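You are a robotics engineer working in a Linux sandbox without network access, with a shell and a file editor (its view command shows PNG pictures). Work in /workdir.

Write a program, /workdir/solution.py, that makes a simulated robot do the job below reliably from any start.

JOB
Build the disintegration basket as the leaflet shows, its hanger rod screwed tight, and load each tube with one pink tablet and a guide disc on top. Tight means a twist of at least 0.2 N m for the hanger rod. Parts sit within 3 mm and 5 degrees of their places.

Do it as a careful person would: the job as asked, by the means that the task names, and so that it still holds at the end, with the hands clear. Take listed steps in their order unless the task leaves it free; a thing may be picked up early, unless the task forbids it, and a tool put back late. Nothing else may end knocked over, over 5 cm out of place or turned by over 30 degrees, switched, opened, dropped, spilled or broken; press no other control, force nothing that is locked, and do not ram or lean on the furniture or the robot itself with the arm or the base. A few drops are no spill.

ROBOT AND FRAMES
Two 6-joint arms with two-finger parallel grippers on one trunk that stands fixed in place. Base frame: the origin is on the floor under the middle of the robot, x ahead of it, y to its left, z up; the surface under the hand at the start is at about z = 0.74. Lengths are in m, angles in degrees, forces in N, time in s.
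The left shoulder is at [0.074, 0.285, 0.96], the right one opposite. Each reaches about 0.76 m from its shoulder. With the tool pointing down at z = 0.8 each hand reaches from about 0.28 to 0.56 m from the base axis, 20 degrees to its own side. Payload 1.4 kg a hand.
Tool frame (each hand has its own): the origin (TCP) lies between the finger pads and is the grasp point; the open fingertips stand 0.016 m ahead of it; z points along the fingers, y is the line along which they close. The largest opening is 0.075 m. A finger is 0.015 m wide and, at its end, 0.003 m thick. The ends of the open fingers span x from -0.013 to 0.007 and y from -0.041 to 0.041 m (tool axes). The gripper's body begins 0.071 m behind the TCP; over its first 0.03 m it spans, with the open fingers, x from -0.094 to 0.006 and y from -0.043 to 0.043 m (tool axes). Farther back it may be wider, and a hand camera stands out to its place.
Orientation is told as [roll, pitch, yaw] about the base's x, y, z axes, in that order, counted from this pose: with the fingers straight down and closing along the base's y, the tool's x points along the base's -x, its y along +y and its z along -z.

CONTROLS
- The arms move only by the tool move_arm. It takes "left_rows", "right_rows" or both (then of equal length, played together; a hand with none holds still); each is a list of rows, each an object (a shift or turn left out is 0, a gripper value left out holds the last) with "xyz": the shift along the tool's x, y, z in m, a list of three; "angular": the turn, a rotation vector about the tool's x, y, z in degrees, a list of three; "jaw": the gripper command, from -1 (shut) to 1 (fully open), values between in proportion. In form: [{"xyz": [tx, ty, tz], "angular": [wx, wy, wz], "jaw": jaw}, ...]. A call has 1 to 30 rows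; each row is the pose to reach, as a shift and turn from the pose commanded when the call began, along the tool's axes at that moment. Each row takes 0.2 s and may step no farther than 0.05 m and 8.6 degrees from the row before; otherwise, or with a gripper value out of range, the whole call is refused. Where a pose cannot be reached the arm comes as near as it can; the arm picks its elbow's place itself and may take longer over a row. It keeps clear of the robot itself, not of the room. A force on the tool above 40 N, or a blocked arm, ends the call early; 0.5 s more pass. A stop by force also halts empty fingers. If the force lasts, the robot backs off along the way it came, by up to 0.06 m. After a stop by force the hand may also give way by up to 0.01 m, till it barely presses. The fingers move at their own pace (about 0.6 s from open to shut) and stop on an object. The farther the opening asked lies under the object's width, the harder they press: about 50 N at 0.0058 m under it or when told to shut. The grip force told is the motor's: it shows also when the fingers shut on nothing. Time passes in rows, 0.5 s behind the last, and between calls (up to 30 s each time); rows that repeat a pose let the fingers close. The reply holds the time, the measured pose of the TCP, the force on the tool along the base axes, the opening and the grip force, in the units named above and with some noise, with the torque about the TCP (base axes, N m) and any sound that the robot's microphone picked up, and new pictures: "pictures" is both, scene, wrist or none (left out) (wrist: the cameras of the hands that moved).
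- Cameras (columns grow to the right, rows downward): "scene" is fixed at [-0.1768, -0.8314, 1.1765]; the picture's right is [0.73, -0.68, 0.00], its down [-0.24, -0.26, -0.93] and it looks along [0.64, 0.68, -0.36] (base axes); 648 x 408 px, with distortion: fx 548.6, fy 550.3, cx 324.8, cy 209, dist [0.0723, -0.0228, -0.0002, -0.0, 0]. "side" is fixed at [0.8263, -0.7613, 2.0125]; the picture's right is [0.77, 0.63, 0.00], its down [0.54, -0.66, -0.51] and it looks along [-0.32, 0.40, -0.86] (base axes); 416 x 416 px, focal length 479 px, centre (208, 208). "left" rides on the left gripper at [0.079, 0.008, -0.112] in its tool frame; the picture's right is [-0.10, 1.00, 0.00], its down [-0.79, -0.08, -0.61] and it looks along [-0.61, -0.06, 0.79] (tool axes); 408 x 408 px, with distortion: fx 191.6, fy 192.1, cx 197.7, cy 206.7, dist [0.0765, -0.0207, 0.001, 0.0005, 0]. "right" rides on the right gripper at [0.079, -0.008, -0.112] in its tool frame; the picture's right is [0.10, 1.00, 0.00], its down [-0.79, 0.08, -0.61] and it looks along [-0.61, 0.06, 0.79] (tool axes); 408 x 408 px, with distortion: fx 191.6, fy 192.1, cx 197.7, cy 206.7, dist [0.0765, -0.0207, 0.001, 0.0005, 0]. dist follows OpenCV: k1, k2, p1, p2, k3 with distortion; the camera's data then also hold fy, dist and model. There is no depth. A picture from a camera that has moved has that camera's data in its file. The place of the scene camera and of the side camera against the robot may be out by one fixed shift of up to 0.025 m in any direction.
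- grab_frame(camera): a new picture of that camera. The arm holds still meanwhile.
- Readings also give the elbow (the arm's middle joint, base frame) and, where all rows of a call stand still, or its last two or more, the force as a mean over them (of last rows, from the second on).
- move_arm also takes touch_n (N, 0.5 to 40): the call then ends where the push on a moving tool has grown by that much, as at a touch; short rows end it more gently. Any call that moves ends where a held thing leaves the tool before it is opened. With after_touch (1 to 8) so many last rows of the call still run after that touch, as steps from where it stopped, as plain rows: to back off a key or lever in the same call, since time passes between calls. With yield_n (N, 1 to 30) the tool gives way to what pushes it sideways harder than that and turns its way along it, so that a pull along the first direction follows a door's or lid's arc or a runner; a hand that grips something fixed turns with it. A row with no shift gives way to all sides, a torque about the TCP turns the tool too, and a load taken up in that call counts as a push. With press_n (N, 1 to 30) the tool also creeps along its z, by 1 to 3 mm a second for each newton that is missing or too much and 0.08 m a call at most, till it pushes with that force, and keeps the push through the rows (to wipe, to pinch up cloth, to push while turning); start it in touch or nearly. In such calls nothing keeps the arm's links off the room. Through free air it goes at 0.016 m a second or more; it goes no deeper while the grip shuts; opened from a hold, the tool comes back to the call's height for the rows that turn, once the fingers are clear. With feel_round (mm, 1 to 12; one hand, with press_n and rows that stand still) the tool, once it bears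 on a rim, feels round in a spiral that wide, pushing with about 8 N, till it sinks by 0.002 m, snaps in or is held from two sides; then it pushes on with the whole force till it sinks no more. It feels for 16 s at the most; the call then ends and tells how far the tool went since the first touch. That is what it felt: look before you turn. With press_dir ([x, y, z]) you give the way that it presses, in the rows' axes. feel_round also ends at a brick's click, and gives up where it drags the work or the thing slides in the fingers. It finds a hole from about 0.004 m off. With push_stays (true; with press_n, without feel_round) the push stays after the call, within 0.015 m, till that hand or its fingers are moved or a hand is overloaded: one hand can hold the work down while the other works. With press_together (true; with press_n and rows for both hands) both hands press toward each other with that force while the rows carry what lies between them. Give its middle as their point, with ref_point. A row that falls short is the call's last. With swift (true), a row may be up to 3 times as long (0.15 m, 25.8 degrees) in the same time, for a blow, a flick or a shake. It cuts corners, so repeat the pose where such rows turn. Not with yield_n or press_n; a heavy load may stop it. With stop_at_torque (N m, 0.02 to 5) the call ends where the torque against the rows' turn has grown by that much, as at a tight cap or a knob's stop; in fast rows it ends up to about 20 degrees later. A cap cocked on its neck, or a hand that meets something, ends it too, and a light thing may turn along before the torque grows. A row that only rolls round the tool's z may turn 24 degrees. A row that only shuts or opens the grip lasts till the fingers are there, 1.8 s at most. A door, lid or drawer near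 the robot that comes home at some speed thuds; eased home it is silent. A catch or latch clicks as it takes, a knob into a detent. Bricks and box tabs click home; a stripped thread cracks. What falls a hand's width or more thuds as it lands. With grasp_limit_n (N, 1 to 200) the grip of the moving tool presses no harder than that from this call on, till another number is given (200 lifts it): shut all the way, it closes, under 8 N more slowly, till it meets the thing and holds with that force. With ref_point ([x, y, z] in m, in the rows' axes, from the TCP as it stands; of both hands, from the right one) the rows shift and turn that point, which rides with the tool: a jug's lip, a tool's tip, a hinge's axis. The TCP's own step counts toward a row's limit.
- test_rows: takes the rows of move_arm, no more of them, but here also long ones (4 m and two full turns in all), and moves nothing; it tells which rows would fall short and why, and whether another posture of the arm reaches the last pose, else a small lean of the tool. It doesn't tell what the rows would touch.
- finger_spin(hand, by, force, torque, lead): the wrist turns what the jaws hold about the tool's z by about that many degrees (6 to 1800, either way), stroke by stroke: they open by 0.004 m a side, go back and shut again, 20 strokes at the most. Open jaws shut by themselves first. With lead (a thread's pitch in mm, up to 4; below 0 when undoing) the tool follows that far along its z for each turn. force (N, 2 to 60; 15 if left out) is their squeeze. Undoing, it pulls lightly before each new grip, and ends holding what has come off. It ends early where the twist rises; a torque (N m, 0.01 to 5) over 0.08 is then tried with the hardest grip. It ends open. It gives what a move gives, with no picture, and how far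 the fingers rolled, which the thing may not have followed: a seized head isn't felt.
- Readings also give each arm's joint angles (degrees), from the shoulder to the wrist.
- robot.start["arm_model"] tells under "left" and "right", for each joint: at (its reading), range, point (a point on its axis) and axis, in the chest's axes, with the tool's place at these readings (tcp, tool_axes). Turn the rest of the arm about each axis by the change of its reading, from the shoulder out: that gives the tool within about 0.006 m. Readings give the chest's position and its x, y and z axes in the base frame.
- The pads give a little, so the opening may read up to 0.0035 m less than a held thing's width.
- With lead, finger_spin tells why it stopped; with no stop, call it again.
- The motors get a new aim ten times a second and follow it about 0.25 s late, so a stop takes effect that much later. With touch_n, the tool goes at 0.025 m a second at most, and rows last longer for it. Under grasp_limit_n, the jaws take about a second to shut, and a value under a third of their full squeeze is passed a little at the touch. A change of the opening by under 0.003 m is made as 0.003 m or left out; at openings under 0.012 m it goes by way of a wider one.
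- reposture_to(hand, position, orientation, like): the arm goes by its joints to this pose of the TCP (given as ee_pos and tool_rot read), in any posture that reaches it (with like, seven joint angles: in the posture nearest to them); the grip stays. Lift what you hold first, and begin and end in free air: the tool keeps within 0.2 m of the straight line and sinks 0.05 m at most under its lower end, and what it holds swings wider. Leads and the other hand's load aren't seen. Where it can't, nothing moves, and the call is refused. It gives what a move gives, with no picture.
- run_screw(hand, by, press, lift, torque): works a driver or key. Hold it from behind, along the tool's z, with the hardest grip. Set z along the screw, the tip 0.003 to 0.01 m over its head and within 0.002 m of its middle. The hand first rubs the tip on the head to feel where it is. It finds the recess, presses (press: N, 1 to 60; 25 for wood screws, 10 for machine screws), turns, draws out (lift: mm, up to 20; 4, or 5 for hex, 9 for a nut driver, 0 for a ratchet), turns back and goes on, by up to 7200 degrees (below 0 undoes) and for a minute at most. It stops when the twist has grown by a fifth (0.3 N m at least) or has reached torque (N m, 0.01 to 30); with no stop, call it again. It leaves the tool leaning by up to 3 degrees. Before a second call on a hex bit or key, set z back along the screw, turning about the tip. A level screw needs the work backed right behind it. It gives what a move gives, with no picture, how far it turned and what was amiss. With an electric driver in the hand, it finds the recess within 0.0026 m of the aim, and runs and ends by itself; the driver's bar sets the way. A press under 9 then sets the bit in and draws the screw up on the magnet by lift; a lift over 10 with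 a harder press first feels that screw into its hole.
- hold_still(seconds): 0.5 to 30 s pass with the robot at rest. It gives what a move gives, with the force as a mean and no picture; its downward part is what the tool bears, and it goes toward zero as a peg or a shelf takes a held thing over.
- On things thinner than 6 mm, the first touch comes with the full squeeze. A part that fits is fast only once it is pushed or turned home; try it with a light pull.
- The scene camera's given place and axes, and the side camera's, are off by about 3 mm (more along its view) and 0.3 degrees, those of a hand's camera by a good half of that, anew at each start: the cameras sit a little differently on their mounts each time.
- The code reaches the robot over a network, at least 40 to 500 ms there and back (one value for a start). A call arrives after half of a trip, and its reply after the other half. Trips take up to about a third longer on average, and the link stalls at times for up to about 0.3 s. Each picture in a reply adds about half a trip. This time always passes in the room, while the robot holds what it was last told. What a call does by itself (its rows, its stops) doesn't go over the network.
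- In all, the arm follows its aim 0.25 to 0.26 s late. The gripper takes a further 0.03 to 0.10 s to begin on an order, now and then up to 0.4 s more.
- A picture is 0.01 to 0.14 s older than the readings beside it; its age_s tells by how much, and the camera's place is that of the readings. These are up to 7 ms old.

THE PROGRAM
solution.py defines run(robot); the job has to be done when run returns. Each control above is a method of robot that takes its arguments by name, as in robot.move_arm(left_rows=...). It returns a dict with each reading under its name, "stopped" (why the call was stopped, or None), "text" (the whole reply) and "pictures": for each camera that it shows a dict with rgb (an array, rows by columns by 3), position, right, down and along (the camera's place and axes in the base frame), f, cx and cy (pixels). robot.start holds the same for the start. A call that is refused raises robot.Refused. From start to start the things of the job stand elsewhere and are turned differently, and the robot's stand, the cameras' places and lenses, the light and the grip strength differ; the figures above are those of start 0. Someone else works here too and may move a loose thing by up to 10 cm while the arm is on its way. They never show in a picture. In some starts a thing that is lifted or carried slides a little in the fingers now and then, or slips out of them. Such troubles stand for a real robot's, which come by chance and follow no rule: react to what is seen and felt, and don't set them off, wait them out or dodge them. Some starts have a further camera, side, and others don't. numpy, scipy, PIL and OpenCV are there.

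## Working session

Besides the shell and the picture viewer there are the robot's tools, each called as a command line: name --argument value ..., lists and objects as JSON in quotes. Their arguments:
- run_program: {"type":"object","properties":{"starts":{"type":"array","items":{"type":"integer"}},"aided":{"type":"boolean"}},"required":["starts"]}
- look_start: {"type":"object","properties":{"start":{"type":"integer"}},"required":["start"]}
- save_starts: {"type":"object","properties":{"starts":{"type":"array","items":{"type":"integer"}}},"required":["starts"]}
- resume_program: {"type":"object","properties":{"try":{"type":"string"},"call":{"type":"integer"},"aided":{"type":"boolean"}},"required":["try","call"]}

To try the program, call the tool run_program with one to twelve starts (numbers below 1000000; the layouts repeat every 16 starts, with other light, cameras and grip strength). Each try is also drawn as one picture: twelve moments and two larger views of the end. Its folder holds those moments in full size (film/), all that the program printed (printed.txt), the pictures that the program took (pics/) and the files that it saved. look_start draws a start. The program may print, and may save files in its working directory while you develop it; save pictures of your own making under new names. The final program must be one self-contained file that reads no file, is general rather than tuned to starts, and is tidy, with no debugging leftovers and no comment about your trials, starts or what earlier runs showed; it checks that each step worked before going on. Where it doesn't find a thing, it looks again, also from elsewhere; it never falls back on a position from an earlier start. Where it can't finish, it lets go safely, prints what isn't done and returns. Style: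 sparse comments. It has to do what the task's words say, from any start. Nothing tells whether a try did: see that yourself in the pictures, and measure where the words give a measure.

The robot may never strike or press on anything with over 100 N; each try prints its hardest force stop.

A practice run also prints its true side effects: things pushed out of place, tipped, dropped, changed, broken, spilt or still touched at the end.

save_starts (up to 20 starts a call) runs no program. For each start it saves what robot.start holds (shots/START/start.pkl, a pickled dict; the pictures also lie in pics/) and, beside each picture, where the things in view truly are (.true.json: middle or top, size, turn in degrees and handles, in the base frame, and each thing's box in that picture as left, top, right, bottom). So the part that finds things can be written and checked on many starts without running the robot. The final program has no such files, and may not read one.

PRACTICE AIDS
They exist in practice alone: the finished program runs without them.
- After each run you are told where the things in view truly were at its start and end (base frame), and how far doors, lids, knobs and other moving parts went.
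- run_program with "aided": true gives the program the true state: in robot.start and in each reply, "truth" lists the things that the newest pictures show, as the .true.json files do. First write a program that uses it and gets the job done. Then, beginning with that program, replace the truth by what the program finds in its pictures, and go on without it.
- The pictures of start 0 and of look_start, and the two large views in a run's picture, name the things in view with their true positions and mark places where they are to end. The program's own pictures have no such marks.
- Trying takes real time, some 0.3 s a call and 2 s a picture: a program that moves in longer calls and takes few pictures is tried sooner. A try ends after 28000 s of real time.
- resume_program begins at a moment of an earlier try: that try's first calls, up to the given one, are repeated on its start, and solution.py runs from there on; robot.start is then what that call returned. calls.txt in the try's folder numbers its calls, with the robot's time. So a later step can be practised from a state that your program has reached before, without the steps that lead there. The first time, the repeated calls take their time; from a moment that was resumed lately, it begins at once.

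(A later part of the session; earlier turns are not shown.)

```bash
cd /workdir && cat src/p9_job.py
```

```text
# ---------------------------------------------------------------- the job

RISE = {TUBE: 0.09, LID: 0.025, ROD: 0.1, TABLET: 0.04, DISC: 0.045}
SEAT_GAPE = 6 * MM
STROKE_STEP = 5 * DEG
MOST_STROKES, MOST_WIPES, MOST_EARLY_DRAGS, MOST_STEPS, MOST_SETBACKS = 30, 8, 5, 90, 12
TIGHT_READING = 0.36  # N m, with up to 0.1 of joint friction in it


class Job(Hands):
    def __init__(self, robot):
        super().__init__(robot)
        self.tight, self.drags = False, 0

    def seat(self, kind, k, solids):
        pose = self.base @ SEATS[kind][k]
        return Goal(kind, pose, solids, RISE[kind], SEAT_GAPE, 4 * (kind is DISC), self.failures_of(kind, pose[:3, 3]))

    def order_pockets(self):
        """Leaves those pockets till last that can be reached between their neighbours."""
        left, order = list(self.empty[TUBE]), []
        while left:
            def cost(k):
                others = [solid for j in left if j != k for solid in TUBE.solids(self.base @ SEATS[TUBE][j])]
                return min(self.seat(TUBE, k, self.fixed + others).table(arm)[0].min() for arm in self.arms)
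            order.insert(0, min(left, key=cost))
            left.remove(order[0])
        self.empty[TUBE] = order

    @staticmethod
    def displacement(view, shape, pose, room, name, least=0.35):
        """How something shows displaced from where the calibration has it."""
        fit = Fit([view], shape, pose, room)
        print('  ' + name, round(fit.quality, 2), fit.count, (fit.place - pose[:3, 3]) * 1e3, untwist(fit.pose @ inv(pose))[3:] / DEG)  #D
        if fit.quality < least:
            raise Setback(f'the {name} is not in its place')
        return fit.pose @ inv(pose)

    def see_base(self, view):
        return self.displacement(view, lambda eye: base_shape(eye, HOLES[self.empty[TUBE]]), self.base, slack(2, 2, 0.3, 0.3), 'lower plate')

    def see_lid(self, view):
        return self.displacement(view, lid_shape, self.base @ SEATS[LID][0], slack(2, 1, 0.3, 1), 'top plate', 0.15)

    def start(self, thing):
        kind = thing.kind
        return Goal(kind, thing.pose, self.solids(thing), kind.lift, GAPE, 2, self.failures_of(kind, thing.place))

    def rests(self, kind, solids):
        return [] if kind is ROD else rests_for(kind, free_spots(self.arms, solids, self.base), solids)

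    def is_wedged(self, thing):
        """Whether a tablet is too near a wall to lie flat."""
        walls = [solid for solid in self.fixed if solid.pose[2, 3] + solid.half[2] > thing.place[2]]
        return thing.kind is TABLET and any(solid.distance(thing.place) < TABLET_R + 0.5 * MM for solid in walls)

    def fetch(self, thing):
        """Brings a thing to a better place, in an unusual grip or by dragging it. Tells whether there was a way."""
        start, tries = self.start(thing), self.failures_of(thing.kind, thing.place)
        drag = self.plan_drag(thing, start.solids) if self.is_wedged(thing) or tries % 3 == 0 else None
        leg = None if drag else odd_leg(self.arms, start, self.rests(start.kind, start.solids), np.random.default_rng(len(self.failures)))
        print('FETCH', thing.kind.name, thing.place * 1e3, leg and (leg.arm.side, round(float(leg.cost), 1), round(np.arccos(-leg.pick[2, 2]) / DEG), round(np.arccos(-leg.place[2, 2]) / DEG)), 'call', self.robot.n)  #D
        if leg:
            self.pick(thing, leg)
            self.set_down(leg)
            return True
        drag = self.plan_drag(thing, start.solids) if drag is None else drag
        if drag:
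            self.drags += 1
            self.drag(thing, *drag)
            self.look_round()
        return bool(drag)

    def next_in_lee(self):
        """A thing that had better be taken before the basket stands in the way."""
        for thing in self.loose[::-1]:
            if thing.in_lee is None:
                parts = (TUBE,) if thing.kind in (TUBE, LID) else (TUBE, LID, ROD)
                basket = [solid for kind in parts for seat in SEATS[kind] for solid in kind.solids(self.base @ seat)]
                thing.in_lee = thing.kind is not ROD and self.awkwardness(thing.kind, thing.pose, self.fixed + self.fences + basket) > 14
            if thing.in_lee and thing.merit > 0.35 and self.failures_of(thing.kind, thing.place) < 2:
                return thing

    def fit_next(self, kind):
        """Takes the handiest thing of a kind to a seat, or as far as one grip allows."""
        things = [thing for thing in self.loose if thing.kind is kind]
        urgent = self.next_in_lee() if kind is TUBE and self.drags < MOST_EARLY_DRAGS else None
        if urgent and urgent.kind is not TUBE:
            self.failures.append((urgent.kind, urgent.place))
            return self.fetch(urgent)
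        if not things:
            self.failures.append((None, np.zeros(3)))
            raise Setback(f'no {kind.name} is in sight')
        solids = self.solids()
        seats = {self.seat(kind, k, solids): k for k in self.empty[kind][:1 if kind is TUBE else 6]}
        failures = {thing: self.failures_of(kind, thing.place) for thing in things}
        starts = {self.start(thing): thing for thing in ([urgent] if urgent else things)}
        start, end = min(itertools.product(starts, seats),
                         key=lambda pair: (min(best_leg(self.arms, *pair).cost, 30) + 5 * max(failures[starts[pair[0]]] - 1, 0)
                                           + 30 * (starts[pair[0]].merit < 0.35)))
        thing = starts[start]
        self.failures.append((kind, thing.place))
        leg = first_leg(self.arms, start, end, self.rests(start.kind, start.solids))
        print(kind.name.upper(), seats[end], thing.place * 1e3, leg and (leg.arm.side, round(float(leg.cost), 1), leg.end is end, round(np.arccos(-leg.pick[2, 2]) / DEG), round(np.arccos(-leg.place[2, 2]) / DEG)), 'call', self.robot.n)  #D
        if leg is None or failures[thing] % 3 == 2 or (self.is_wedged(thing) and failures[thing] < 2):
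            if self.fetch(thing):
                return
            if leg is None:
                raise Setback(f'the {kind.name} cannot be reached')
        self.pick(thing, leg)
        if leg.end is not end:
            return self.set_down(leg)
        self.failures[-1] = kind, end.pose[:3, 3]
        {TUBE: self.seat_tube, LID: self.seat_lid, ROD: self.seat_rod, TABLET: self.drop_tablet, DISC: self.drop_disc}[kind](leg)
        if kind in (TUBE, LID, ROD):
            thing.pose = end.pose
            self.fitted.append(thing)
        elif not self.holds(kind, seats[end]):
            raise Setback(f'the {kind.name} has missed its tube')
        self.failures.pop()
        self.empty[kind].remove(seats[end])

    def set_down(self, leg):
        arm = leg.arm
        tool = self.line_up(leg, self.bring(leg), lambda view: np.eye(4), shift(z=5.5 * MM))
        arm.push(tool, arm.pressing(2 * MM) @ shift(z=-2 * MM) @ tool)
        thing = self.let_go(arm, GAPE)
        thing.pose, thing.in_lee = self.on_support(leg.end.pose, thing.kind, 0.012), False
        self.loose.append(thing)

    def seat_tube(self, leg):
        arm = leg.arm
        self.enter(leg, self.see_base, POCKET_DEPTH, POCKET_DEPTH)
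        self.let_go(arm, SEAT_GAPE)
        self.robot.tag = 'out'  #D
        self.displacement(arm.look(), rim_shape, leg.end.pose, slack(1.5, 1, 0.01, 0.01), 'tube', 0.5)

    def seat_lid(self, leg):
        arm = leg.arm
        self.enter(leg, self.see_base, RECESS_DEPTH, RECESS_DEPTH)
        lid = self.let_go(arm, GAPE)
        self.robot.tag = 'out'  #D
        fit = Fit([arm.look()], lid_shape, leg.end.pose, slack(3, 3, 2, 3))
        off = untwist(inv(leg.end.pose) @ fit.pose)
        print('  seated', round(fit.quality, 2), off / ([MM] * 3 + [DEG] * 3))  #D
        if fit.quality < 0.35 or abs(off[:3]).max() > 3 * MM or norm(off[3:5]) > 2 * DEG or abs(off[5]) > 5 * DEG:
            lid.pose = fit.pose
            self.loose.append(lid)
            raise Setback('the top plate is not seated')

    def lower_rod(self, leg, see_seat, entry):
        """Once the bore guides the rod, it is held lightly, so that it follows and does not bind."""
        arm = leg.arm
        tool = self.enter(leg, see_seat, entry, 8 * MM)
        arm.jaws(0, grasp_limit_n=10)
        height = arm.miss(tool)[2]
        arm.sink(shift(z=height) @ tool, np.linspace(0, height, 9)[1:], 7 * MM)
        print('  stud', arm.miss(tool)[:3] * 1e3, arm.reply[arm.side + '_finger_force'])  #D
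        self.let_go(arm, GAPE, 0.03)

    def seat_rod(self, leg):
        self.lower_rod(leg, self.see_lid, ROD_LEN - 4 * MM)
        self.robot.tag = 'out'  #D
        self.displacement(leg.arm.look(), rod_shape, leg.end.pose, slack(1, 3, 0.3, 0.01), 'rod', 0.2)

    def plan_stroke(self):
        """The arm and the grips, about the knob's underside, of the best quarter turn clockwise."""
        knob = Goal(ROD, at(self.base[:3, 3]) @ shift(z=HUB_TOP), self.solids(self.fitted[-1]), 0.04, GAPE)
        strokes = []
        for arm, lean in itertools.product(self.arms, range(10, 55, 5)):
            grips = rot(Z, np.arange(30, -30, -1) * STROKE_STEP) @ grip(lean, 15 * MM)
            costs = knob.judge(arm, knob.pose @ grips) + lean / 30
            strokes += [(costs[k:k + 19].max(), arm, grips[k:k + 19]) for k in range(len(grips) - 18)]
        cost, arm, grips = min(strokes, key=lambda stroke: stroke[0])
        if cost == np.inf:
            raise Setback('the knob cannot be turned')
        return arm, grips

    def plate_turn(self, view):
        """How far the top plate is turned clockwise from its place."""
        seat = self.base @ SEATS[LID][0]
        fits = [Fit([view], lid_shape, seat @ rot(Z, turn * DEG), slack(2, 2, 0.5, 4)) for turn in (0, -7, -14, -21)]
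        print('  turn', [(f.count, round(bearing((inv(seat) @ f.pose)[:3, 0]) / DEG, 1)) for f in fits])  #D
        return -bearing((inv(seat) @ max(fits, key=lambda fit: fit.count).pose)[:3, 0])

    def stroke(self, arm, tools):
        """Turns the knob, slowly once it resists, and back if the top plate comes along. Tells whether to go on."""
        arm.glide(shift(z=-2 * MM) @ tools[1:], pace=0.035, stop_at_torque=0.25)
        for step in range(norm(untwist(inv(tools) @ arm.tool)[:, 3:]).argmin() + 1, len(tools)):
            arm.glide(tools[[step]], look=True)
            torque, turn = arm.reply[arm.side + '_torque'][2], self.plate_turn(arm.look())
            print('  snug', step, torque)  #D
            if turn > 3.5 * DEG:
                arm.glide(tools[[max(step - round(turn / STROKE_STEP), 0)]])
                return False
            if torque > TIGHT_READING:
                self.tight = True
                return False
        return True

    def tighten(self):
        """Turns the knob in quarter turns until the twist is well over what is asked."""
        arm, grips = self.plan_stroke()
        knob = self.base[:3, 3] + [0, 0, HUB_TOP]
        self.robot.tag = 'knob'  #D
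        view = self.go(arm, arm.solve(shift(z=0.04) @ at(knob) @ grips[0]), ROD.width + GAPE, look=True)
        tools = at(carry(self.see_lid(view), knob[None])[0]) @ grips
        arm.descend(tools[0], (0.02, 0.008, 0.003))
        for _ in range(MOST_STROKES):
            arm.creep(shift(z=MM) @ tools[0])
            arm.jaws(0, 4, grasp_limit_n=60)
            go_on = self.grips(arm, ROD) and self.stroke(arm, tools)
            print('STROKE', _, arm.opening, arm.reply[arm.side + '_torque'], arm.miss(tools[0])[2] * 1e3)  #D
            arm.jaws(ROD.width + GAPE)
            if not go_on:
                break
            arm.glide(tools[::-1], pace=0.035)
        arm.take_lead()
        arm.rise(0.04)
        if not self.tight:
            raise Setback('the rod did not come tight')

    def drop_tablet(self, leg):
        arm = leg.arm
        self.line_up(leg, self.bring(leg), self.see_lid, np.eye(4), 1.5 * MM)
        self.let_go(arm, SEAT_GAPE, 0.025)

    def drop_disc(self, leg):
        """Stirs the disc lightly on the mouth of its hole, which is hardly wider, until it sinks in.
        Later tries lie nearer or farther, as the camera tells its distance least well."""
        arm, pose = leg.arm, self.bring(leg)
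        away, on_top = unit((pose - arm.tool @ arm.mount)[:3, 3] * [1, 1, 0]), 0.3 * MM
        for farther in np.array([0, 1.5, -1.5, 3, -3, 0, 1.5, -1.5]) * MM:
            aside = at(farther * away)
            tool = aside @ self.line_up(leg, pose, self.see_lid, aside @ shift(z=4 * MM))
            arm.push(tool, shift(z=-2 * MM) @ tool)
            print('  touch', arm.miss(tool)[:3] * 1e3)  #D
            press = arm.pressing(3 * MM)
            for _ in range(3):
                arm.stir(press @ tool, np.linspace(1, 2.5, 16) * MM)
                miss = arm.miss(tool)[:3]
                print('  stir1', miss * 1e3)  #D
                on_top = max(on_top, miss[2])
                if miss[2] < on_top - 1.2 * MM:
                    break
                press = at(miss * [-1, -1, 0]) @ press
            arm.stir(press @ shift(z=-3.5 * MM) @ tool, np.linspace(2, 1, 12) * MM)
            print('  stir2', arm.miss(tool)[:3] * 1e3)  #D
            self.robot.tag = 'in'; arm.look()  #D
            if arm.miss(tool)[2] < on_top - 2.3 * MM:
                self.let_go(arm, SEAT_GAPE, 0.025)
                return
            arm.rise(0.012)
        raise Setback('the disc does not go in')

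    def over_hole(self, hole, height, sight_cost):
        """The arm and the pose that best hold shut fingertips this high over a hole."""
        goal = Goal(DISC, hole @ shift(z=-DISC_THICK / 2), self.solids(), 0.035 - height, -DISC.width, sight_cost)
        grips = np.array([tip_grip(lean, DISC_THICK / 2 + height) for lean in LEANS])
        options = [(cost + lean / 20 + 2 * (arm is not self.active), arm, tool)
                   for arm in self.arms for cost, tool, lean in zip(*goal.options(arm, grips), LEANS)]
        cost, arm, tool = min(options, key=lambda option: option[0])
        if cost == np.inf:
            raise Setback('a hole cannot be reached')
        return arm, tool

    def stuck_disc(self, hole):
        """Looks into a hole. Returns the pose of a disc that sticks in it, or None if the green of the tube shows."""
        arm, tool = self.over_hole(hole, 0.03, 8)
        self.robot.tag = 'check'  #D
        view = self.go(arm, arm.solve(tool), 0, look=True)
        seen = self.see_lid(view) @ hole

        def tint(*radii):
            points = np.vstack([circle((0, 0, 0), radius * MM, 24, view.eye)[0] for radius in radii])
            red, green, _ = sample(view.colour, view.pixel(carry(seen, points))).T
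            return np.median(1 - red / (green + 0.01))

        disc, clearness = match_bores(view, seen @ shift(z=-1.5 * MM), np.diag(slack(0.7, 1, 14, 0.01)))
        print('  hole', round(tint(2, 4, 6) - tint(14.5), 3), round(clearness, 2), round(np.arccos(disc[2, 2]) / DEG), (disc - seen)[:3, 3] * 1e3, [(t['centre'][2], t['tilt']) for t in arm.reply.get('truth', []) if 'disc' in t['name'] and norm(t['centre'][:2] - hole[:2, 3]) < 0.018])  #D
        if tint(2, 4, 6) - tint(14.5) < 0.06 or (clearness > 0.15 and disc[2, 2] > np.cos(40 * DEG)):
            return hole @ inv(seen) @ disc

    def wipe(self, hole, disc):
        """Strokes a disc that has stuck in the mouth of its hole toward its high side, so that it drops."""
        arm, tool = self.over_hole(hole, 4 * MM, 0)
        self.robot.tag = 'wipe'  #D
        view = self.go(arm, arm.solve(shift(z=0.03) @ tool), 0, look=True)
        uphill = -unit(disc[:3, 2] * [1, 1, 0])
        top = carry(disc, BORES[:1])[0] - hole[:3, 3]
        start = self.see_lid(view) @ at(top + 3 * MM * uphill) @ shift(z=-4 * MM) @ tool
        arm.descend(start, (0.015, 0.009, 0.006))
        arm.push(*[at(way * MM * uphill) @ shift(z=-3 * MM) @ start for way in range(0, 13, 1)])
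        print('  wipe', arm.miss(start)[:3] * 1e3, uphill)  #D
        arm.rise(0.02)

    def look_down(self, hole):
        """Takes a camera straight over a tube. Returns the kind of part that lies uppermost at its bottom, if any."""
        random = np.random.default_rng(len(self.failures))
        height, spin, aside, nod = random.uniform([0.09, -np.pi, -0.5, -0.6], [0.2, np.pi, 0.5, -0.3], (8000, 4)).T
        cameras = hole @ shift(z=height) @ rot(X, np.pi) @ rot(Z, spin) @ rot(Y, aside) @ rot(X, nod)
        options = []
        for arm in self.arms:
            joints = arm.solve(cameras @ inv(arm.mount), 5 * DEG)
            costs = norm(joints - arm.joints) + 10 * height + stretch_cost(joints) + 3 * (arm is not self.active)
            best = np.argsort(costs)[:min(400, np.isfinite(costs).sum())]
            gaps = np.maximum(self.room(arm, joints[best], self.solids(), 0), 1e-4)
            options += [(costs[k] + 0.1 / gap, arm, joints[k]) for k, gap in zip(best, gaps) if gap > 0.015]
        if not options:
            raise Setback('a tube cannot be looked into')
        _, arm, joints = min(options, key=lambda option: option[0])
        self.robot.tag = 'down'  #D
        view = self.go(arm, joints, 0, look=True)
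        tablet_top = self.see_lid(view) @ hole @ shift(z=TABLET_THICK - POCKET_DEPTH - LID_TOP)
        u, v = grid(*[np.arange(-10, 11) * MM] * 2)
        bottom = carry(tablet_top, np.c_[u, v, 0 * u][np.hypot(u, v) <= 10 * MM])
        pink = np.quantile(sample(view.pink / (view.grey + 0.05), view.pixel(bottom)), 0.88)
        clearness = match_bores(view, tablet_top @ shift(z=DISC_THICK / 2), np.diag(slack(1, 2, 3, 0.01)))[1]
        print('  DOWN', round(pink, 2), round(clearness, 2), (view.eye - hole[:3, 3]) * 1e3, [(t['name'][-6:], t['centre'][2]) for t in arm.reply.get('truth', []) if t['name'][-4:] in ('disc', 'blet') and norm(t['centre'][:2] - hole[:2, 3]) < 0.018])  #D
        return TABLET if pink > 0.25 else DISC if clearness > 0.2 else None

    def holds(self, kind, k):
        """Whether a tube holds its tablet, or its disc; a disc that sticks in the mouth is freed."""
        hole = self.base @ shift(z=LID_TOP) @ at(HOLES[k])
        for _ in range(MOST_WIPES):
            uppermost = self.look_down(hole)
            if uppermost or kind is TABLET:
                return uppermost is kind
            disc = self.stuck_disc(hole)
            if disc is None:
                return True
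            self.wipe(hole, disc)
        raise Setback('a disc sticks in its hole')

    @property
    def kind(self):
        """The kind of part whose turn it is."""
        return next((kind for kind in SEATS if self.empty[kind] or (kind is ROD and not self.tight)), None)

    def empty_hand(self):
        """Draws the working hand back, and sets down what it still holds."""
        arm = self.active
        if arm is None:
            return
        if arm.held and not self.grips(arm, arm.held.kind):
            arm.held = None
        with suppress(Setback):
            arm.rise(0.09 if arm.held and arm.held.kind is ROD else 0.03)
        if arm.held:
            kind, solids = arm.held.kind, self.solids()
            rests = self.rests(kind, solids) or [Goal(ROD, self.rod_in_holder, solids, ROD.lift, GAPE)]
            _, tools, rest = min(((*rest.options(arm, inv(arm.hold)[None]), rest) for rest in rests), key=lambda option: option[0][0])
            leg = SimpleNamespace(arm=arm, place=tools[0], end=rest)
            if kind is ROD:
                self.lower_rod(leg, lambda view: np.eye(4), HOLDER[2] - HOLDER_FLOOR)
            else:
                self.set_down(leg)

    def set_up(self):
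        for arm in self.arms:
            arm.travel([arm.station(*PARK)], opening=0)
        self.look_round(self.calibrate(self.survey(SURVEY)), furnish=True)
        self.order_pockets()

    def recover(self):
        """Finds out anew where things are; a missing tablet or disc may have fallen into a tube."""
        self.empty_hand()
        self.look_round()
        kind = self.kind
        if kind in (TABLET, DISC):
            missing = self.in_sight(kind) < len(self.empty[kind])
            for k in list(self.empty[kind]):
                if (missing or self.failures_of(kind, (self.base @ SEATS[kind][k])[:3, 3])) and self.holds(kind, k):
                    self.empty[kind].remove(k)

    def work(self):
        if self.base is None:
            self.set_up()
        upset, setbacks = False, 0
        for _ in range(MOST_STEPS):
            if self.kind is None or setbacks > MOST_SETBACKS:
                break
            self.robot.dump(self)  #D
            kind, undone = self.kind, self.undone()
            try:
                if upset:
                    self.recover()
                elif self.empty[kind]:
                    self.fit_next(kind)
                else:
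                    self.tighten()
                upset = kind is TUBE and self.kind is LID
            except (Setback, self.robot.Refused) as setback:
                print('SETBACK', setback, 'call', self.robot.n)  #D
                self.robot.setback()  #D
                upset, setbacks = True, setbacks + 1
            setbacks *= undone == self.undone()

    def finish(self):
        with suppress(Setback, self.robot.Refused):
            self.empty_hand()
        with suppress(Setback, self.robot.Refused):
            if self.active:
                self.park()

    def undone(self):
        tasks = [f'{count} x {kind.name} to be put in' for kind, count in self.wanted.items() if count]
        return tasks + ['the rod to be screwed tight'] * (not self.tight)
```

```bash
cd /workdir && cat src/p1_base.py src/p2_view.py
```

```text
"""Builds the disintegration basket and loads its tubes, guided by the two hand cameras.

Poses are 4x4 matrices in the base frame, lengths in metres, angles in radians.
"""
import copy
import itertools
from contextlib import suppress
from functools import cached_property
from types import SimpleNamespace

import cv2
import numpy as np
from scipy import ndimage
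from scipy.optimize import least_squares
from scipy.spatial.transform import Rotation

DEG = np.pi / 180
MM = 1e-3
X, Y, Z = 0, 1, 2

TABLE = 0.74
PLATE_R, HOLE_RING = 48 * MM, 31 * MM
PLATE_Z = TABLE + 26 * MM
POCKET_DEPTH, RECESS_DEPTH = 6 * MM, 4.5 * MM
TUBE_R, TUBE_LEN = 13 * MM, 77.5 * MM
LID_THICK, HUB_R, HUB_HEIGHT = 9 * MM, 12.3 * MM, 15 * MM
TABLET_R, TABLET_THICK = 6 * MM, 6 * MM
DISC_R, DISC_THICK = 10.35 * MM, 9.5 * MM
ROD_R, ROD_LEN, KNOB_R, KNOB_HEIGHT, BUTTON_HEIGHT = 6 * MM, 85 * MM, 13 * MM, 15.5 * MM, 18 * MM
HOLDER, DISC_RACK = (60 * MM, 60 * MM, 40 * MM), (270 * MM, 110 * MM, 6 * MM)
HOLDER_FLOOR, RAIL_OFFSET = 5 * MM, 30 * MM
LID_TOP = TUBE_LEN - POCKET_DEPTH - RECESS_DEPTH + LID_THICK
HUB_TOP = LID_TOP + HUB_HEIGHT
HOLE_ANGLES = (90 + 60 * np.arange(6)) * DEG
HOLES = HOLE_RING * np.c_[np.cos(HOLE_ANGLES), np.sin(HOLE_ANGLES), np.zeros(6)]
BORES = np.array([[0, 0, 4.75], [6, 0, 4.75], [0, 6, 4.75], [-6, 0, 4.75], [0, -6, 4.75]]) * MM


class Setback(Exception):
    """A step did not work out; it may be tried again."""


# ---------------------------------------------------------------- geometry

def rot(axis, angle):
    i, j = (axis + 1) % 3, (axis + 2) % 3
    T = np.tile(np.eye(4), np.shape(angle) + (1, 1))
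    T[..., i, i] = T[..., j, j] = np.cos(angle)
    T[..., j, i] = np.sin(angle)
    T[..., i, j] = -np.sin(angle)
    return T


def at(p):
    T = np.tile(np.eye(4), np.shape(p)[:-1] + (1, 1))
    T[..., :3, 3] = p
    return T


def shift(x=0., y=0., z=0.):
    return at(np.stack(np.broadcast_arrays(x, y, z), -1))


def twist(v):
    """Pose from a shift and a rotation vector."""
    v = np.asarray(v, float)
    T = at(v[..., :3])
    T[..., :3, :3] = Rotation.from_rotvec(v[..., 3:]).as_matrix()
    return T


def untwist(T):
    return np.concatenate([T[..., :3, 3], Rotation.from_matrix(T[..., :3, :3]).as_rotvec()], -1)


def carry(T, points):
    return points @ np.swapaxes(T[..., :3, :3], -1, -2) + T[..., None, :3, 3]


def norm(v):
    return np.linalg.norm(v, axis=-1)


def unit(v):
    return v / norm(v)[..., None]


def wrap(angle, period=2 * np.pi):
    return (angle + period / 2) % period - period / 2


def bearing(v):
    return np.arctan2(v[..., 1], v[..., 0])


def is_upright(pose):
    return abs(pose[2, 2]) > 0.9


def grid(*axes):
    return [a.ravel() for a in np.meshgrid(*axes, indexing='ij')]


inv = np.linalg.inv
DOWN = np.diag([-1., 1., -1., 1.])


def facing(yaw, lean):
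    """Tool orientation with the fingers leaning from straight down toward the direction yaw."""
    return rot(Z, yaw) @ rot(Y, -lean) @ DOWN


# ---------------------------------------------------------------- the arms

UPPER_ARM, FOREARM, ELBOW_BEND, WRIST = 0.264, 0.2523, 0.24, 0.0742
WRIST_TO_TCP = np.array([0.044, 0, 0.1664])
JOINT_LOW = np.array([-148, -88, 2, -88, -88, -118]) * DEG
JOINT_HIGH = np.array([148, 118, 175, 88, 88, 118]) * DEG
MAX_OPENING = 75 * MM
CAMERA_MOUNT = {
    'left': shift(0.079, 0.0078, -0.113) @ rot(Z, 95.59 * DEG) @ rot(X, -37.74 * DEG),
    'right': shift(0.0793, -0.0082, -0.1116) @ rot(Z, 84.41 * DEG) @ rot(X, -37.72 * DEG)}


def link_frames(q):
    q = np.moveaxis(q, -1, 0)
    elbow = rot(Z, q[0]) @ shift(x=0.02) @ rot(Y, q[1]) @ shift(z=UPPER_ARM)
    forearm = elbow @ rot(Y, q[2] - ELBOW_BEND) @ shift(z=FOREARM)
    wrist = forearm @ rot(Y, q[3] + ELBOW_BEND) @ shift(z=WRIST)
    return elbow, forearm, wrist, wrist @ rot(X, q[4]) @ rot(Z, q[5]) @ at(WRIST_TO_TCP)


def forward(q):
    """Tool poses in the frame of the arm's root."""
    return link_frames(q)[-1]


def inverse(T, stretch=0.):
    """Joint angles for tool poses; NaN where the arm is too short by more than stretch."""
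    w = T[..., :3, 3] - T[..., :3, :3] @ WRIST_TO_TCP
    swing = bearing(w)
    M = rot(Z, -swing) @ T
    dip = np.arctan2(M[..., 0, 2], M[..., 2, 2]) % (2 * np.pi)
    N = rot(Y, -dip) @ M
    r = norm(w[..., :2]) - 0.02 - WRIST * np.sin(dip)
    z = w[..., 2] - WRIST * np.cos(dip)
    reach = np.hypot(r, z)
    reach -= np.clip(reach - 0.999 * (UPPER_ARM + FOREARM), 0, stretch)
    c = (reach ** 2 - UPPER_ARM ** 2 - FOREARM ** 2) / (2 * UPPER_ARM * FOREARM)
    bend = np.arccos(np.where(abs(c) <= 1, c, np.nan))
    shoulder = np.arctan2(r, z) - np.arctan2(FOREARM * np.sin(bend), UPPER_ARM + FOREARM * np.cos(bend))
    elbow = bend + ELBOW_BEND
    return np.stack([swing, shoulder, elbow, dip - shoulder - elbow,
                     np.arctan2(-N[..., 1, 2], N[..., 2, 2]), np.arctan2(-N[..., 0, 1], N[..., 0, 0])], -1)


def sag(q):
    """How far the shoulder and the wrist give under the arm's own weight."""
    dip = q[..., 1:4].sum(-1)
    out = np.zeros(np.shape(q))
    out[..., 1] = (0.2 + 0.35 * np.sin(q[..., 1])) * DEG
    out[..., 3] = 0.55 * np.sin(dip) * DEG
    out[..., 4] = 0.34 * np.cos(dip) * np.sin(q[..., 4]) * DEG
    return out


def finger_points():
    """Surface points of one finger; y counts outward from its pad."""
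    points = []
    for z in (15, 12.5, 10, 6, 2, -3, -9, -16, -25, -36, -50, -64, -78):
        back = np.interp(z, (-50, -14, 10, 15), (-94, -38, -13, -7))
        thick = np.interp(z, (-55, -19, -10, 0, 15), (29, 10.3, 6.8, 4.7, 3))
        xs = np.linspace(back, 7, int((7.5 - back) / (5 if z > -5 else 11)) + 2)
        points += [(x, y, z) for x in xs for y in (0, thick)]
    return np.array(points) * MM


def palm_balls():
    """Balls (x, y, z, radius) round the gripper's body and its camera."""
    balls = [(x, y, z, 12) for x in (-84, -64, -44, -24, -4) for y in (-36, -12, 12, 36) for z in (-80, -96)]
    balls += [(-44, 0, z, 34) for z in (-120, -145, -170)]
    balls += [(x, 0, -125, 9) for x in (0, 20, 40, 60)] + [(87, y, -122, 16) for y in (-8, 8)]
    return np.array(balls, float) * MM


FINGER, PALM = finger_points(), palm_balls()
FINGERTIP = np.array([7, 0, 14.3]) * MM


def hand_balls(opening):
    finger = np.c_[FINGER + [0, opening / 2, 0], np.zeros(len(FINGER))]
    return np.vstack([finger, finger * [1, -1, 1, 1], PALM])


# ---------------------------------------------------------------- pictures

def sample(image, uv, mode=cv2.INTER_LINEAR):
    uv = np.asarray(uv, np.float32)
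    flat = uv.reshape(-1, uv.shape[-2], 2)
    values = cv2.remap(image, flat, None, mode, borderMode=cv2.BORDER_REPLICATE)
    return values.reshape(uv.shape[:-1] + image.shape[2:])


def is_teal(rgb):
    r, g, b = np.moveaxis(cv2.blur(rgb, (3, 3)), -1, 0)
    return (r < 0.6 * g) & (g > 0.52 * b) & (g < 1.05 * b) & (b > 0.2 * np.median(b))


def is_blue(colour):
    return (colour[..., 2] > 1.45 * colour[..., 1]) & (colour[..., 2] > 0.8)


class View:
    """One picture of a hand camera. Its pose follows the arm's calibration."""

    def __init__(self, arm, picture):
        self.arm, self.opening = arm, arm.opening
        self.rgb = picture['rgb'].astype(np.float32)
        self.focal = np.array([picture['f'], picture.get('fy', picture['f'])])
        self.centre = np.array([picture['cx'], picture['cy']]) - 0.5
        self.dist = np.array(picture.get('dist', np.zeros(5)), float)
        given = at(picture['position'])
        given[:3, :3] = Rotation.from_matrix(np.transpose([picture[k] for k in ('right', 'down', 'along')])).as_matrix()
        self.reading = inverse(at(-arm.told_root) @ given @ inv(CAMERA_MOUNT[arm.side]))
        self.reading[0] -= arm.slack
        self.update()
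        self.open_sky = self.not_hidden_by_hand()

    @cached_property
    def colour(self):
        """The picture with the bench top as (1, 1, 1)."""
        some = cv2.blur(self.rgb, (3, 3))[20:260:3, ::3][self.open_sky[20:260:3, ::3] > 0] + 0.01
        relative = some / self.arm.bench_colour
        hue = np.ptp(relative, axis=1) / relative.mean(1)
        return self.rgb / np.median(some[hue <= max(0.15, np.quantile(hue, 0.2))], 0)

    @cached_property
    def grey(self):
        return self.colour.mean(2)

    @property
    def relief(self):
        """The same, for edges that may be bright on either side."""
        return self.grey

    @cached_property
    def green(self):
        """The tint of the glass: on grey it looks green, on the blue rack pale. NaN where it cannot be told."""
        colour = cv2.GaussianBlur(self.colour, (0, 0), 0.8)
        green = colour @ np.float32([-0.5, 1, -0.5])
        blue = cv2.morphologyEx(is_blue(colour).astype(np.uint8), cv2.MORPH_CLOSE, np.ones((25, 25), np.uint8))
        unclear = cv2.dilate(blue | is_teal(self.colour), np.ones((7, 7), np.uint8)) > 0
        level = np.clip(128 + 400 * np.where(unclear, 0, green), 0, 255).astype(np.uint8)
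        green = np.where(unclear, np.nan, green - (cv2.medianBlur(level, 91) - np.float32(127.5)) / 400)
        rack = cv2.erode(blue, np.ones((5, 5), np.uint8)) > 0
        if rack.any():
            pale = colour[rack, 0] / (colour[rack, 2] + 0.01)
            green[rack] = 0.3 * (pale - np.median(pale))
        return green

    @cached_property
    def pink(self):
        return self.colour @ np.float32([1, -1, 0])

    def update(self):
        self.tool = self.arm.pose(self.arm.to_true(self.reading))
        self.pose = self.tool @ self.arm.mount
        self.eye = self.pose[:3, 3]

    def image_of(self, local):
        x, y = np.moveaxis(local[..., :2] / np.maximum(local[..., 2:], 0.3 * norm(local)[..., None]), -1, 0)
        k1, k2, p1, p2 = self.dist[:4]
        r = x * x + y * y
        gain = 1 + k1 * np.minimum(r, 2.5) + k2 * np.minimum(r, 2.5) ** 2
        return np.stack([x * gain + 2 * p1 * x * y + p2 * (r + 2 * x * x),
                         y * gain + p1 * (r + 2 * y * y) + 2 * p2 * x * y], -1) * self.focal + self.centre

    def pixel(self, points):
        return self.image_of((points - self.eye) @ self.pose[:3, :3])

    def ray(self, uv):
        K = np.array([[self.focal[0], 0, self.centre[0]], [0, self.focal[1], self.centre[1]], [0, 0, 1]])
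        flat = cv2.undistortPoints(np.array(uv, float).reshape(-1, 1, 2), K, self.dist)[:, 0]
        return unit(np.c_[flat, np.ones(len(flat))] @ self.pose[:3, :3].T).reshape(np.shape(uv)[:-1] + (3,))

    def at_height(self, uv, z):
        d = self.ray(uv)
        return self.eye + d * ((z - self.eye[2]) / np.minimum(d[..., 2], -0.02))[..., None]

    def not_hidden_by_hand(self):
        mask = np.zeros(self.rgb.shape[:2], np.uint8)
        mask[2:-2, 2:-2] = 1
        finger = FINGER + [0, self.opening / 2, 0]
        body = np.transpose(grid((-0.094, 0.008), (-0.052, 0.052), (-0.058, -0.15)))
        parts = [finger[(finger[:, 2] >= low) & (finger[:, 2] <= high)] * [1, side, 1]
                 for side in (-1, 1) for low, high in ((-0.017, 1), (-1, -0.015))]
        for part in parts + [body]:
            uv = self.image_of(carry(inv(self.arm.mount), part))
            cv2.fillConvexPoly(mask, cv2.convexHull(uv.round().astype(np.int32)), 0)
        return cv2.erode(mask, np.ones((5, 5), np.uint8))

    def shows(self, points):
        return sample(self.open_sky, self.pixel(np.atleast_2d(points)), cv2.INTER_NEAREST) > 0

    def plan(self, image, xs, ys, z):
        """The picture laid onto a level plane, and where that plane is in view."""
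        uv = self.pixel(np.stack(np.broadcast_arrays(xs[:, None], ys[None, :], z), -1))
        return sample(image, uv), sample(self.open_sky, uv, cv2.INTER_NEAREST) > 0


# ---------------------------------------------------------------- fitting outlines to pictures

FAINTEST = {'grey': 0.025, 'relief': 0.035, 'green': 0.012, 'pink': 0.05}


def circle(centre, radius, count, eye):
    """Points, tangents and outward normals of a level circle, and which points face the eye."""
    a = (np.arange(count) + 0.5) * 2 * np.pi / count
    out = np.c_[np.cos(a), np.sin(a), 0 * a]
    points = np.asarray(centre) + radius * out
    return points, np.cross([0, 0, 1.], out), out, ((eye - points) * out).sum(1) > 0


def outline(*pieces):
    """Joins pieces (points, tangents, directions to the darker side, which of them to keep)."""
    return [np.concatenate([piece[k][piece[3]] for piece in pieces]) for k in range(3)]


def behind_post(points, eye, centre, radius, low, high):
    """Which points an upright cylinder hides from the eye."""
    heights = np.linspace(low, high, 8)[:, None]
    t = np.clip((heights - points[:, 2]) / (eye[2] - points[:, 2]), 0, 1)[..., None]
    crossing = points + t * (eye - points)
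    return ((norm(crossing[..., :2] - centre[:2]) < radius) & (t[..., 0] > 0)).any(0)


def find_edges(view, channel, T, points, tangents, darker, reach):
    """Searches across each point of an outline for a step in a channel, or a bright line if it has no dark side."""
    image = getattr(view, channel)
    uv, along, across = (view.pixel(carry(T, points + 1e-4 * d)) for d in (0, tangents, darker))
    along = unit(along - uv + 1e-12)
    normal = along[:, ::-1] * [-1, 1]
    normal *= np.where(((across - uv) * normal).sum(1) < 0, -1, 1)[:, None]
    steps = np.arange(-reach - 2, reach + 2.01, 0.5)
    line = uv[:, None] + normal[:, None] * steps[:, None]
    profile = sum(sample(image, line + k * along[:, None], cv2.INTER_CUBIC) for k in (-0.8, 0, 0.8)) / 3
    known = ~np.isnan(profile[:, len(steps) // 2])
    ridge = profile[:, 4:-4] - (profile[:, :-8] + profile[:, 8:]) / 2
    response = np.where(norm(darker)[:, None] > 0, profile[:, 3:-5] - profile[:, 5:-3], ridge / 2)
    response = np.nan_to_num(abs(response) if channel == 'relief' else response)
    before, here, after = response[:, :-2], response[:, 1:-1], response[:, 2:]
    steps = steps[5:-5]
    peaks = np.where((here >= before) & (here > after), here, 0)
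    best = np.arange(len(uv)), (peaks * np.exp(-0.5 * (steps / reach) ** 2)).argmax(1)
    offset = steps[best[1]] + (before - after)[best] / (4 * np.minimum((before - 2 * here + after)[best], -1e-6))
    seen = known & (sample(view.open_sky, uv, cv2.INTER_NEAREST) > 0)
    found = seen & (peaks[best] > FAINTEST[channel])
    return SimpleNamespace(view=view, points=points[found], uv=(uv + normal * offset[:, None])[found], normal=normal[found],
                           is_step=(norm(darker[found]) > 0) & (channel != 'relief'), sought=seen.sum())


class Fit:
    """The pose of an outline that best matches some pictures, held near a guess by slack (in its own axes)."""

    GLOW = 0.3  # pixels by which bright faces may look larger than they are

    def __init__(self, views, shape, guess, slack, reaches=(4, 3, 2, 1.5)):
        slack = np.diag(slack) if np.ndim(slack) == 1 else slack
        x = np.zeros(7)
        probes = np.vstack([np.zeros(6), np.eye(6) * 1e-5])
        for reach in reaches:
            T = guess @ twist(slack @ x[:6])
            edges = [find_edges(view, channel, T, *lines, reach) for view in views
                     for channel, lines in shape(carry(inv(T), view.eye[None])[0]).items()]
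            glow = self.GLOW * np.concatenate([e.is_step for e in edges])
            for _ in range(3):
                T = guess @ twist(slack @ x[:6] + probes)
                errors = np.hstack([((e.view.pixel(carry(T, e.points)) - e.uv) * e.normal).sum(-1) for e in edges])
                miss = errors[0] + glow * x[6]
                slope = np.vstack([slack.T @ (errors[1:] - errors[0]) * 1e5, glow])
                weighted = slope / (1 + (miss / (0.25 * reach)) ** 2) / 0.6 ** 2
                information = weighted @ slope.T + np.eye(7)
                x -= np.linalg.solve(information, weighted @ miss + x)
        self.pose = guess @ twist(slack @ x[:6])
        self.place = self.pose[:3, 3]
        self.spread = slack @ inv(information)[:6, :6] @ slack.T
        self.edges, self.miss = edges, miss  #D
        self.count = int((abs(miss) < 0.7).sum())
        self.quality = self.count / max(sum(e.sought for e in edges), 1)


def slack(across, up, tilt, spin):
    return [across * MM, across * MM, up * MM, tilt * DEG, tilt * DEG, spin * DEG]


def slack_about(frame, amounts):
    """Slack along and about the axes of a frame that is given in the fitted thing's own."""
    return untwist(frame @ twist(np.diag(amounts) * 1e-3) @ inv(frame)).T * 1e3


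def hole_rims(eye, near_radius, far_radius, far_drop, holes=HOLES):
    for centre in holes:
        points, tangents, out, near = circle(centre, near_radius, 24, eye)
        points[~near] = centre + far_radius * out[~near] - [0, 0, far_drop]
        yield points, tangents, -out, np.ones(24, bool)


def base_shape(eye, open_holes=HOLES):
    """The lower plate on its stand, about the middle of the plate's top."""
    points, tangents, out, near = circle((0, 0, 0), PLATE_R, 72, eye)
    points[near, 2] = -6.4 * MM
    pieces = [(points, tangents, out, np.ones(72, bool)), *hole_rims(eye, 13.95 * MM, 13.4 * MM, 1 * MM, open_holes)]
    for x, y in itertools.product((-63 * MM, 63 * MM), repeat=2):
        pieces.append(circle((x, y, -14.7 * MM), 4 * MM, 10, eye)[:3] + (np.ones(10, bool),))
    return {'grey': outline(*pieces)}


def lid_shape(eye):
    """The top plate, about the middle of its flat top."""
    pieces = [circle((0, 0, 0), PLATE_R, 72, eye)[:3] + (np.ones(72, bool),)]
    pieces += hole_rims(eye, 11.7 * MM, 10.7 * MM, 1.5 * MM)
    seen = [~behind_post(piece[0], eye, np.zeros(3), HUB_R + MM, 0, HUB_HEIGHT) for piece in pieces]
    return {'grey': outline(*[piece[:3] + (keep,) for piece, keep in zip(pieces, seen)])}


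def cylinder_pieces(eye, radius, low, high, count):
    """The silhouette of a cylinder along z."""
    for z, end_in_view in ((low, eye[2] < low), (high, eye[2] > high)):
        points, tangents, out, near = circle((0, 0, z), radius, count, eye)
        yield points, tangents, unit(out + [0, 0, 1 if z == high else -1]), near != end_in_view
    zs = np.linspace(low, high, int(count * (high - low) / (2 * np.pi * radius)) + 3)[1:-1]
    for side in (-1, 1):
        angle = bearing(eye) + side * np.arccos(min(radius / norm(eye[:2]), 1))
        out = np.tile([np.cos(angle), np.sin(angle), 0], (len(zs), 1))
        yield radius * out + np.outer(zs, [0, 0, 1]), 0 * out + [0, 0, 1], out, np.full(len(zs), norm(eye[:2]) > 1.3 * radius)


def box_shape(size):
    """The silhouette of a dark box."""
    def shape(eye):
        half, pieces = np.array(size) / 2, []
        for axis, a, b in itertools.product(range(3), (-1, 1), (-1, 1)):
            i, j = (axis + 1) % 3, (axis + 2) % 3
            points = np.zeros((min(int(size[axis] / 0.005), 16), 3))
            points[:, axis] = np.linspace(-0.88, 0.88, len(points)) * half[axis]
            points[:, i], points[:, j] = a * half[i], b * half[j]
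            inward = 0 * points - a * np.eye(3)[i] - b * np.eye(3)[j]
            on_outline = (a * eye[i] > half[i]) != (b * eye[j] > half[j])
            pieces.append((points, 0 * points + np.eye(3)[axis], inward, np.full(len(points), on_outline)))
        return {'grey': outline(*pieces)}
    return shape


def rim_shape(eye, heights=(TUBE_LEN / 2,)):
    """The bright cut end of a tube."""
    rings = [circle((0, 0, z), 12 * MM, 24, eye) for z in heights]
    return {'grey': outline(*[(points, tangents, 0 * out, np.ones(24, bool)) for points, tangents, out, _ in rings])}


def tube_shape(eye):
    return {'green': outline(*cylinder_pieces(eye, TUBE_R, -TUBE_LEN / 2, TUBE_LEN / 2, 16)),
            **rim_shape(eye, (-TUBE_LEN / 2, TUBE_LEN / 2))}


def tablet_shape(eye):
    return {'pink': outline(*cylinder_pieces(eye, TABLET_R, -TABLET_THICK / 2, TABLET_THICK / 2, 20))}


def rod_shape(eye):
    shaft = list(cylinder_pieces(eye, ROD_R, -ROD_LEN, -KNOB_R * eye[2] / norm(eye[:2]) - 2 * MM, 24))
    return {'relief': outline(*cylinder_pieces(eye, KNOB_R, 0, KNOB_HEIGHT, 28), shaft[0], *shaft[2:])}


def disc_shape(eye):
    return {'grey': outline(circle((0, 0, DISC_THICK / 2), DISC_R, 28, eye)[:3] + (np.ones(28, bool),))}


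def fingertip_shape(eye):
    """The silhouette of the shut fingers, about their end."""
    side, back = grid((-1, 1), np.arange(3, 22, 2) * MM)
    flanks = np.c_[0 * side, side * (1.76 * MM + 0.177 * back), -back], np.c_[0 * side, -0.177 * side, side ** 2], np.outer(side, [0, -1, 0])
    end = np.outer([-0.6, 0, 0.6], [0, MM, 0]), np.tile([0, 1, 0], (3, 1)), np.tile([0, 0, -1], (3, 1))
    return {'grey': [np.vstack(pair) for pair in zip(flanks, end)]}


def match_bores(view, guess, slack):
    """The pose of a disc, from the five dark bores in its top, and how clearly they show."""
    lines = np.ones((1, 7)), np.ones((5, 1)), np.eye(5), np.eye(5)[::-1]
    light = np.minimum.reduce([cv2.morphologyEx(view.grey, cv2.MORPH_CLOSE, np.uint8(line)) for line in lines])
    spots = cv2.GaussianBlur(1 - view.grey / (light + 0.01), (0, 0), 0.6)
    random = np.random.default_rng(0)
    x, spins = random.normal(size=(30000, 6)), random.uniform(0, np.pi / 2, 30000)
    for spread in (0.25, 0.15, 0.08, 0.04, 0.02, 0):
        poses = guess @ twist(x @ slack.T) @ rot(Z, spins)
        darkness = np.maximum(sample(spots, view.pixel(carry(poses, BORES)), cv2.INTER_CUBIC), 0)
        best = np.argsort(0.001 * norm(x) ** 2 - np.sqrt(darkness).mean(1))[:300]
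        pose, clearness = poses[best[0]], np.sort(darkness[best[0]])[1]
        x = np.repeat(x[best], 15, 0) + spread * random.normal(size=(4500, 6))
        spins = np.repeat(spins[best], 15) + 0.4 * spread * random.normal(size=4500)
    return pose, clearness
```

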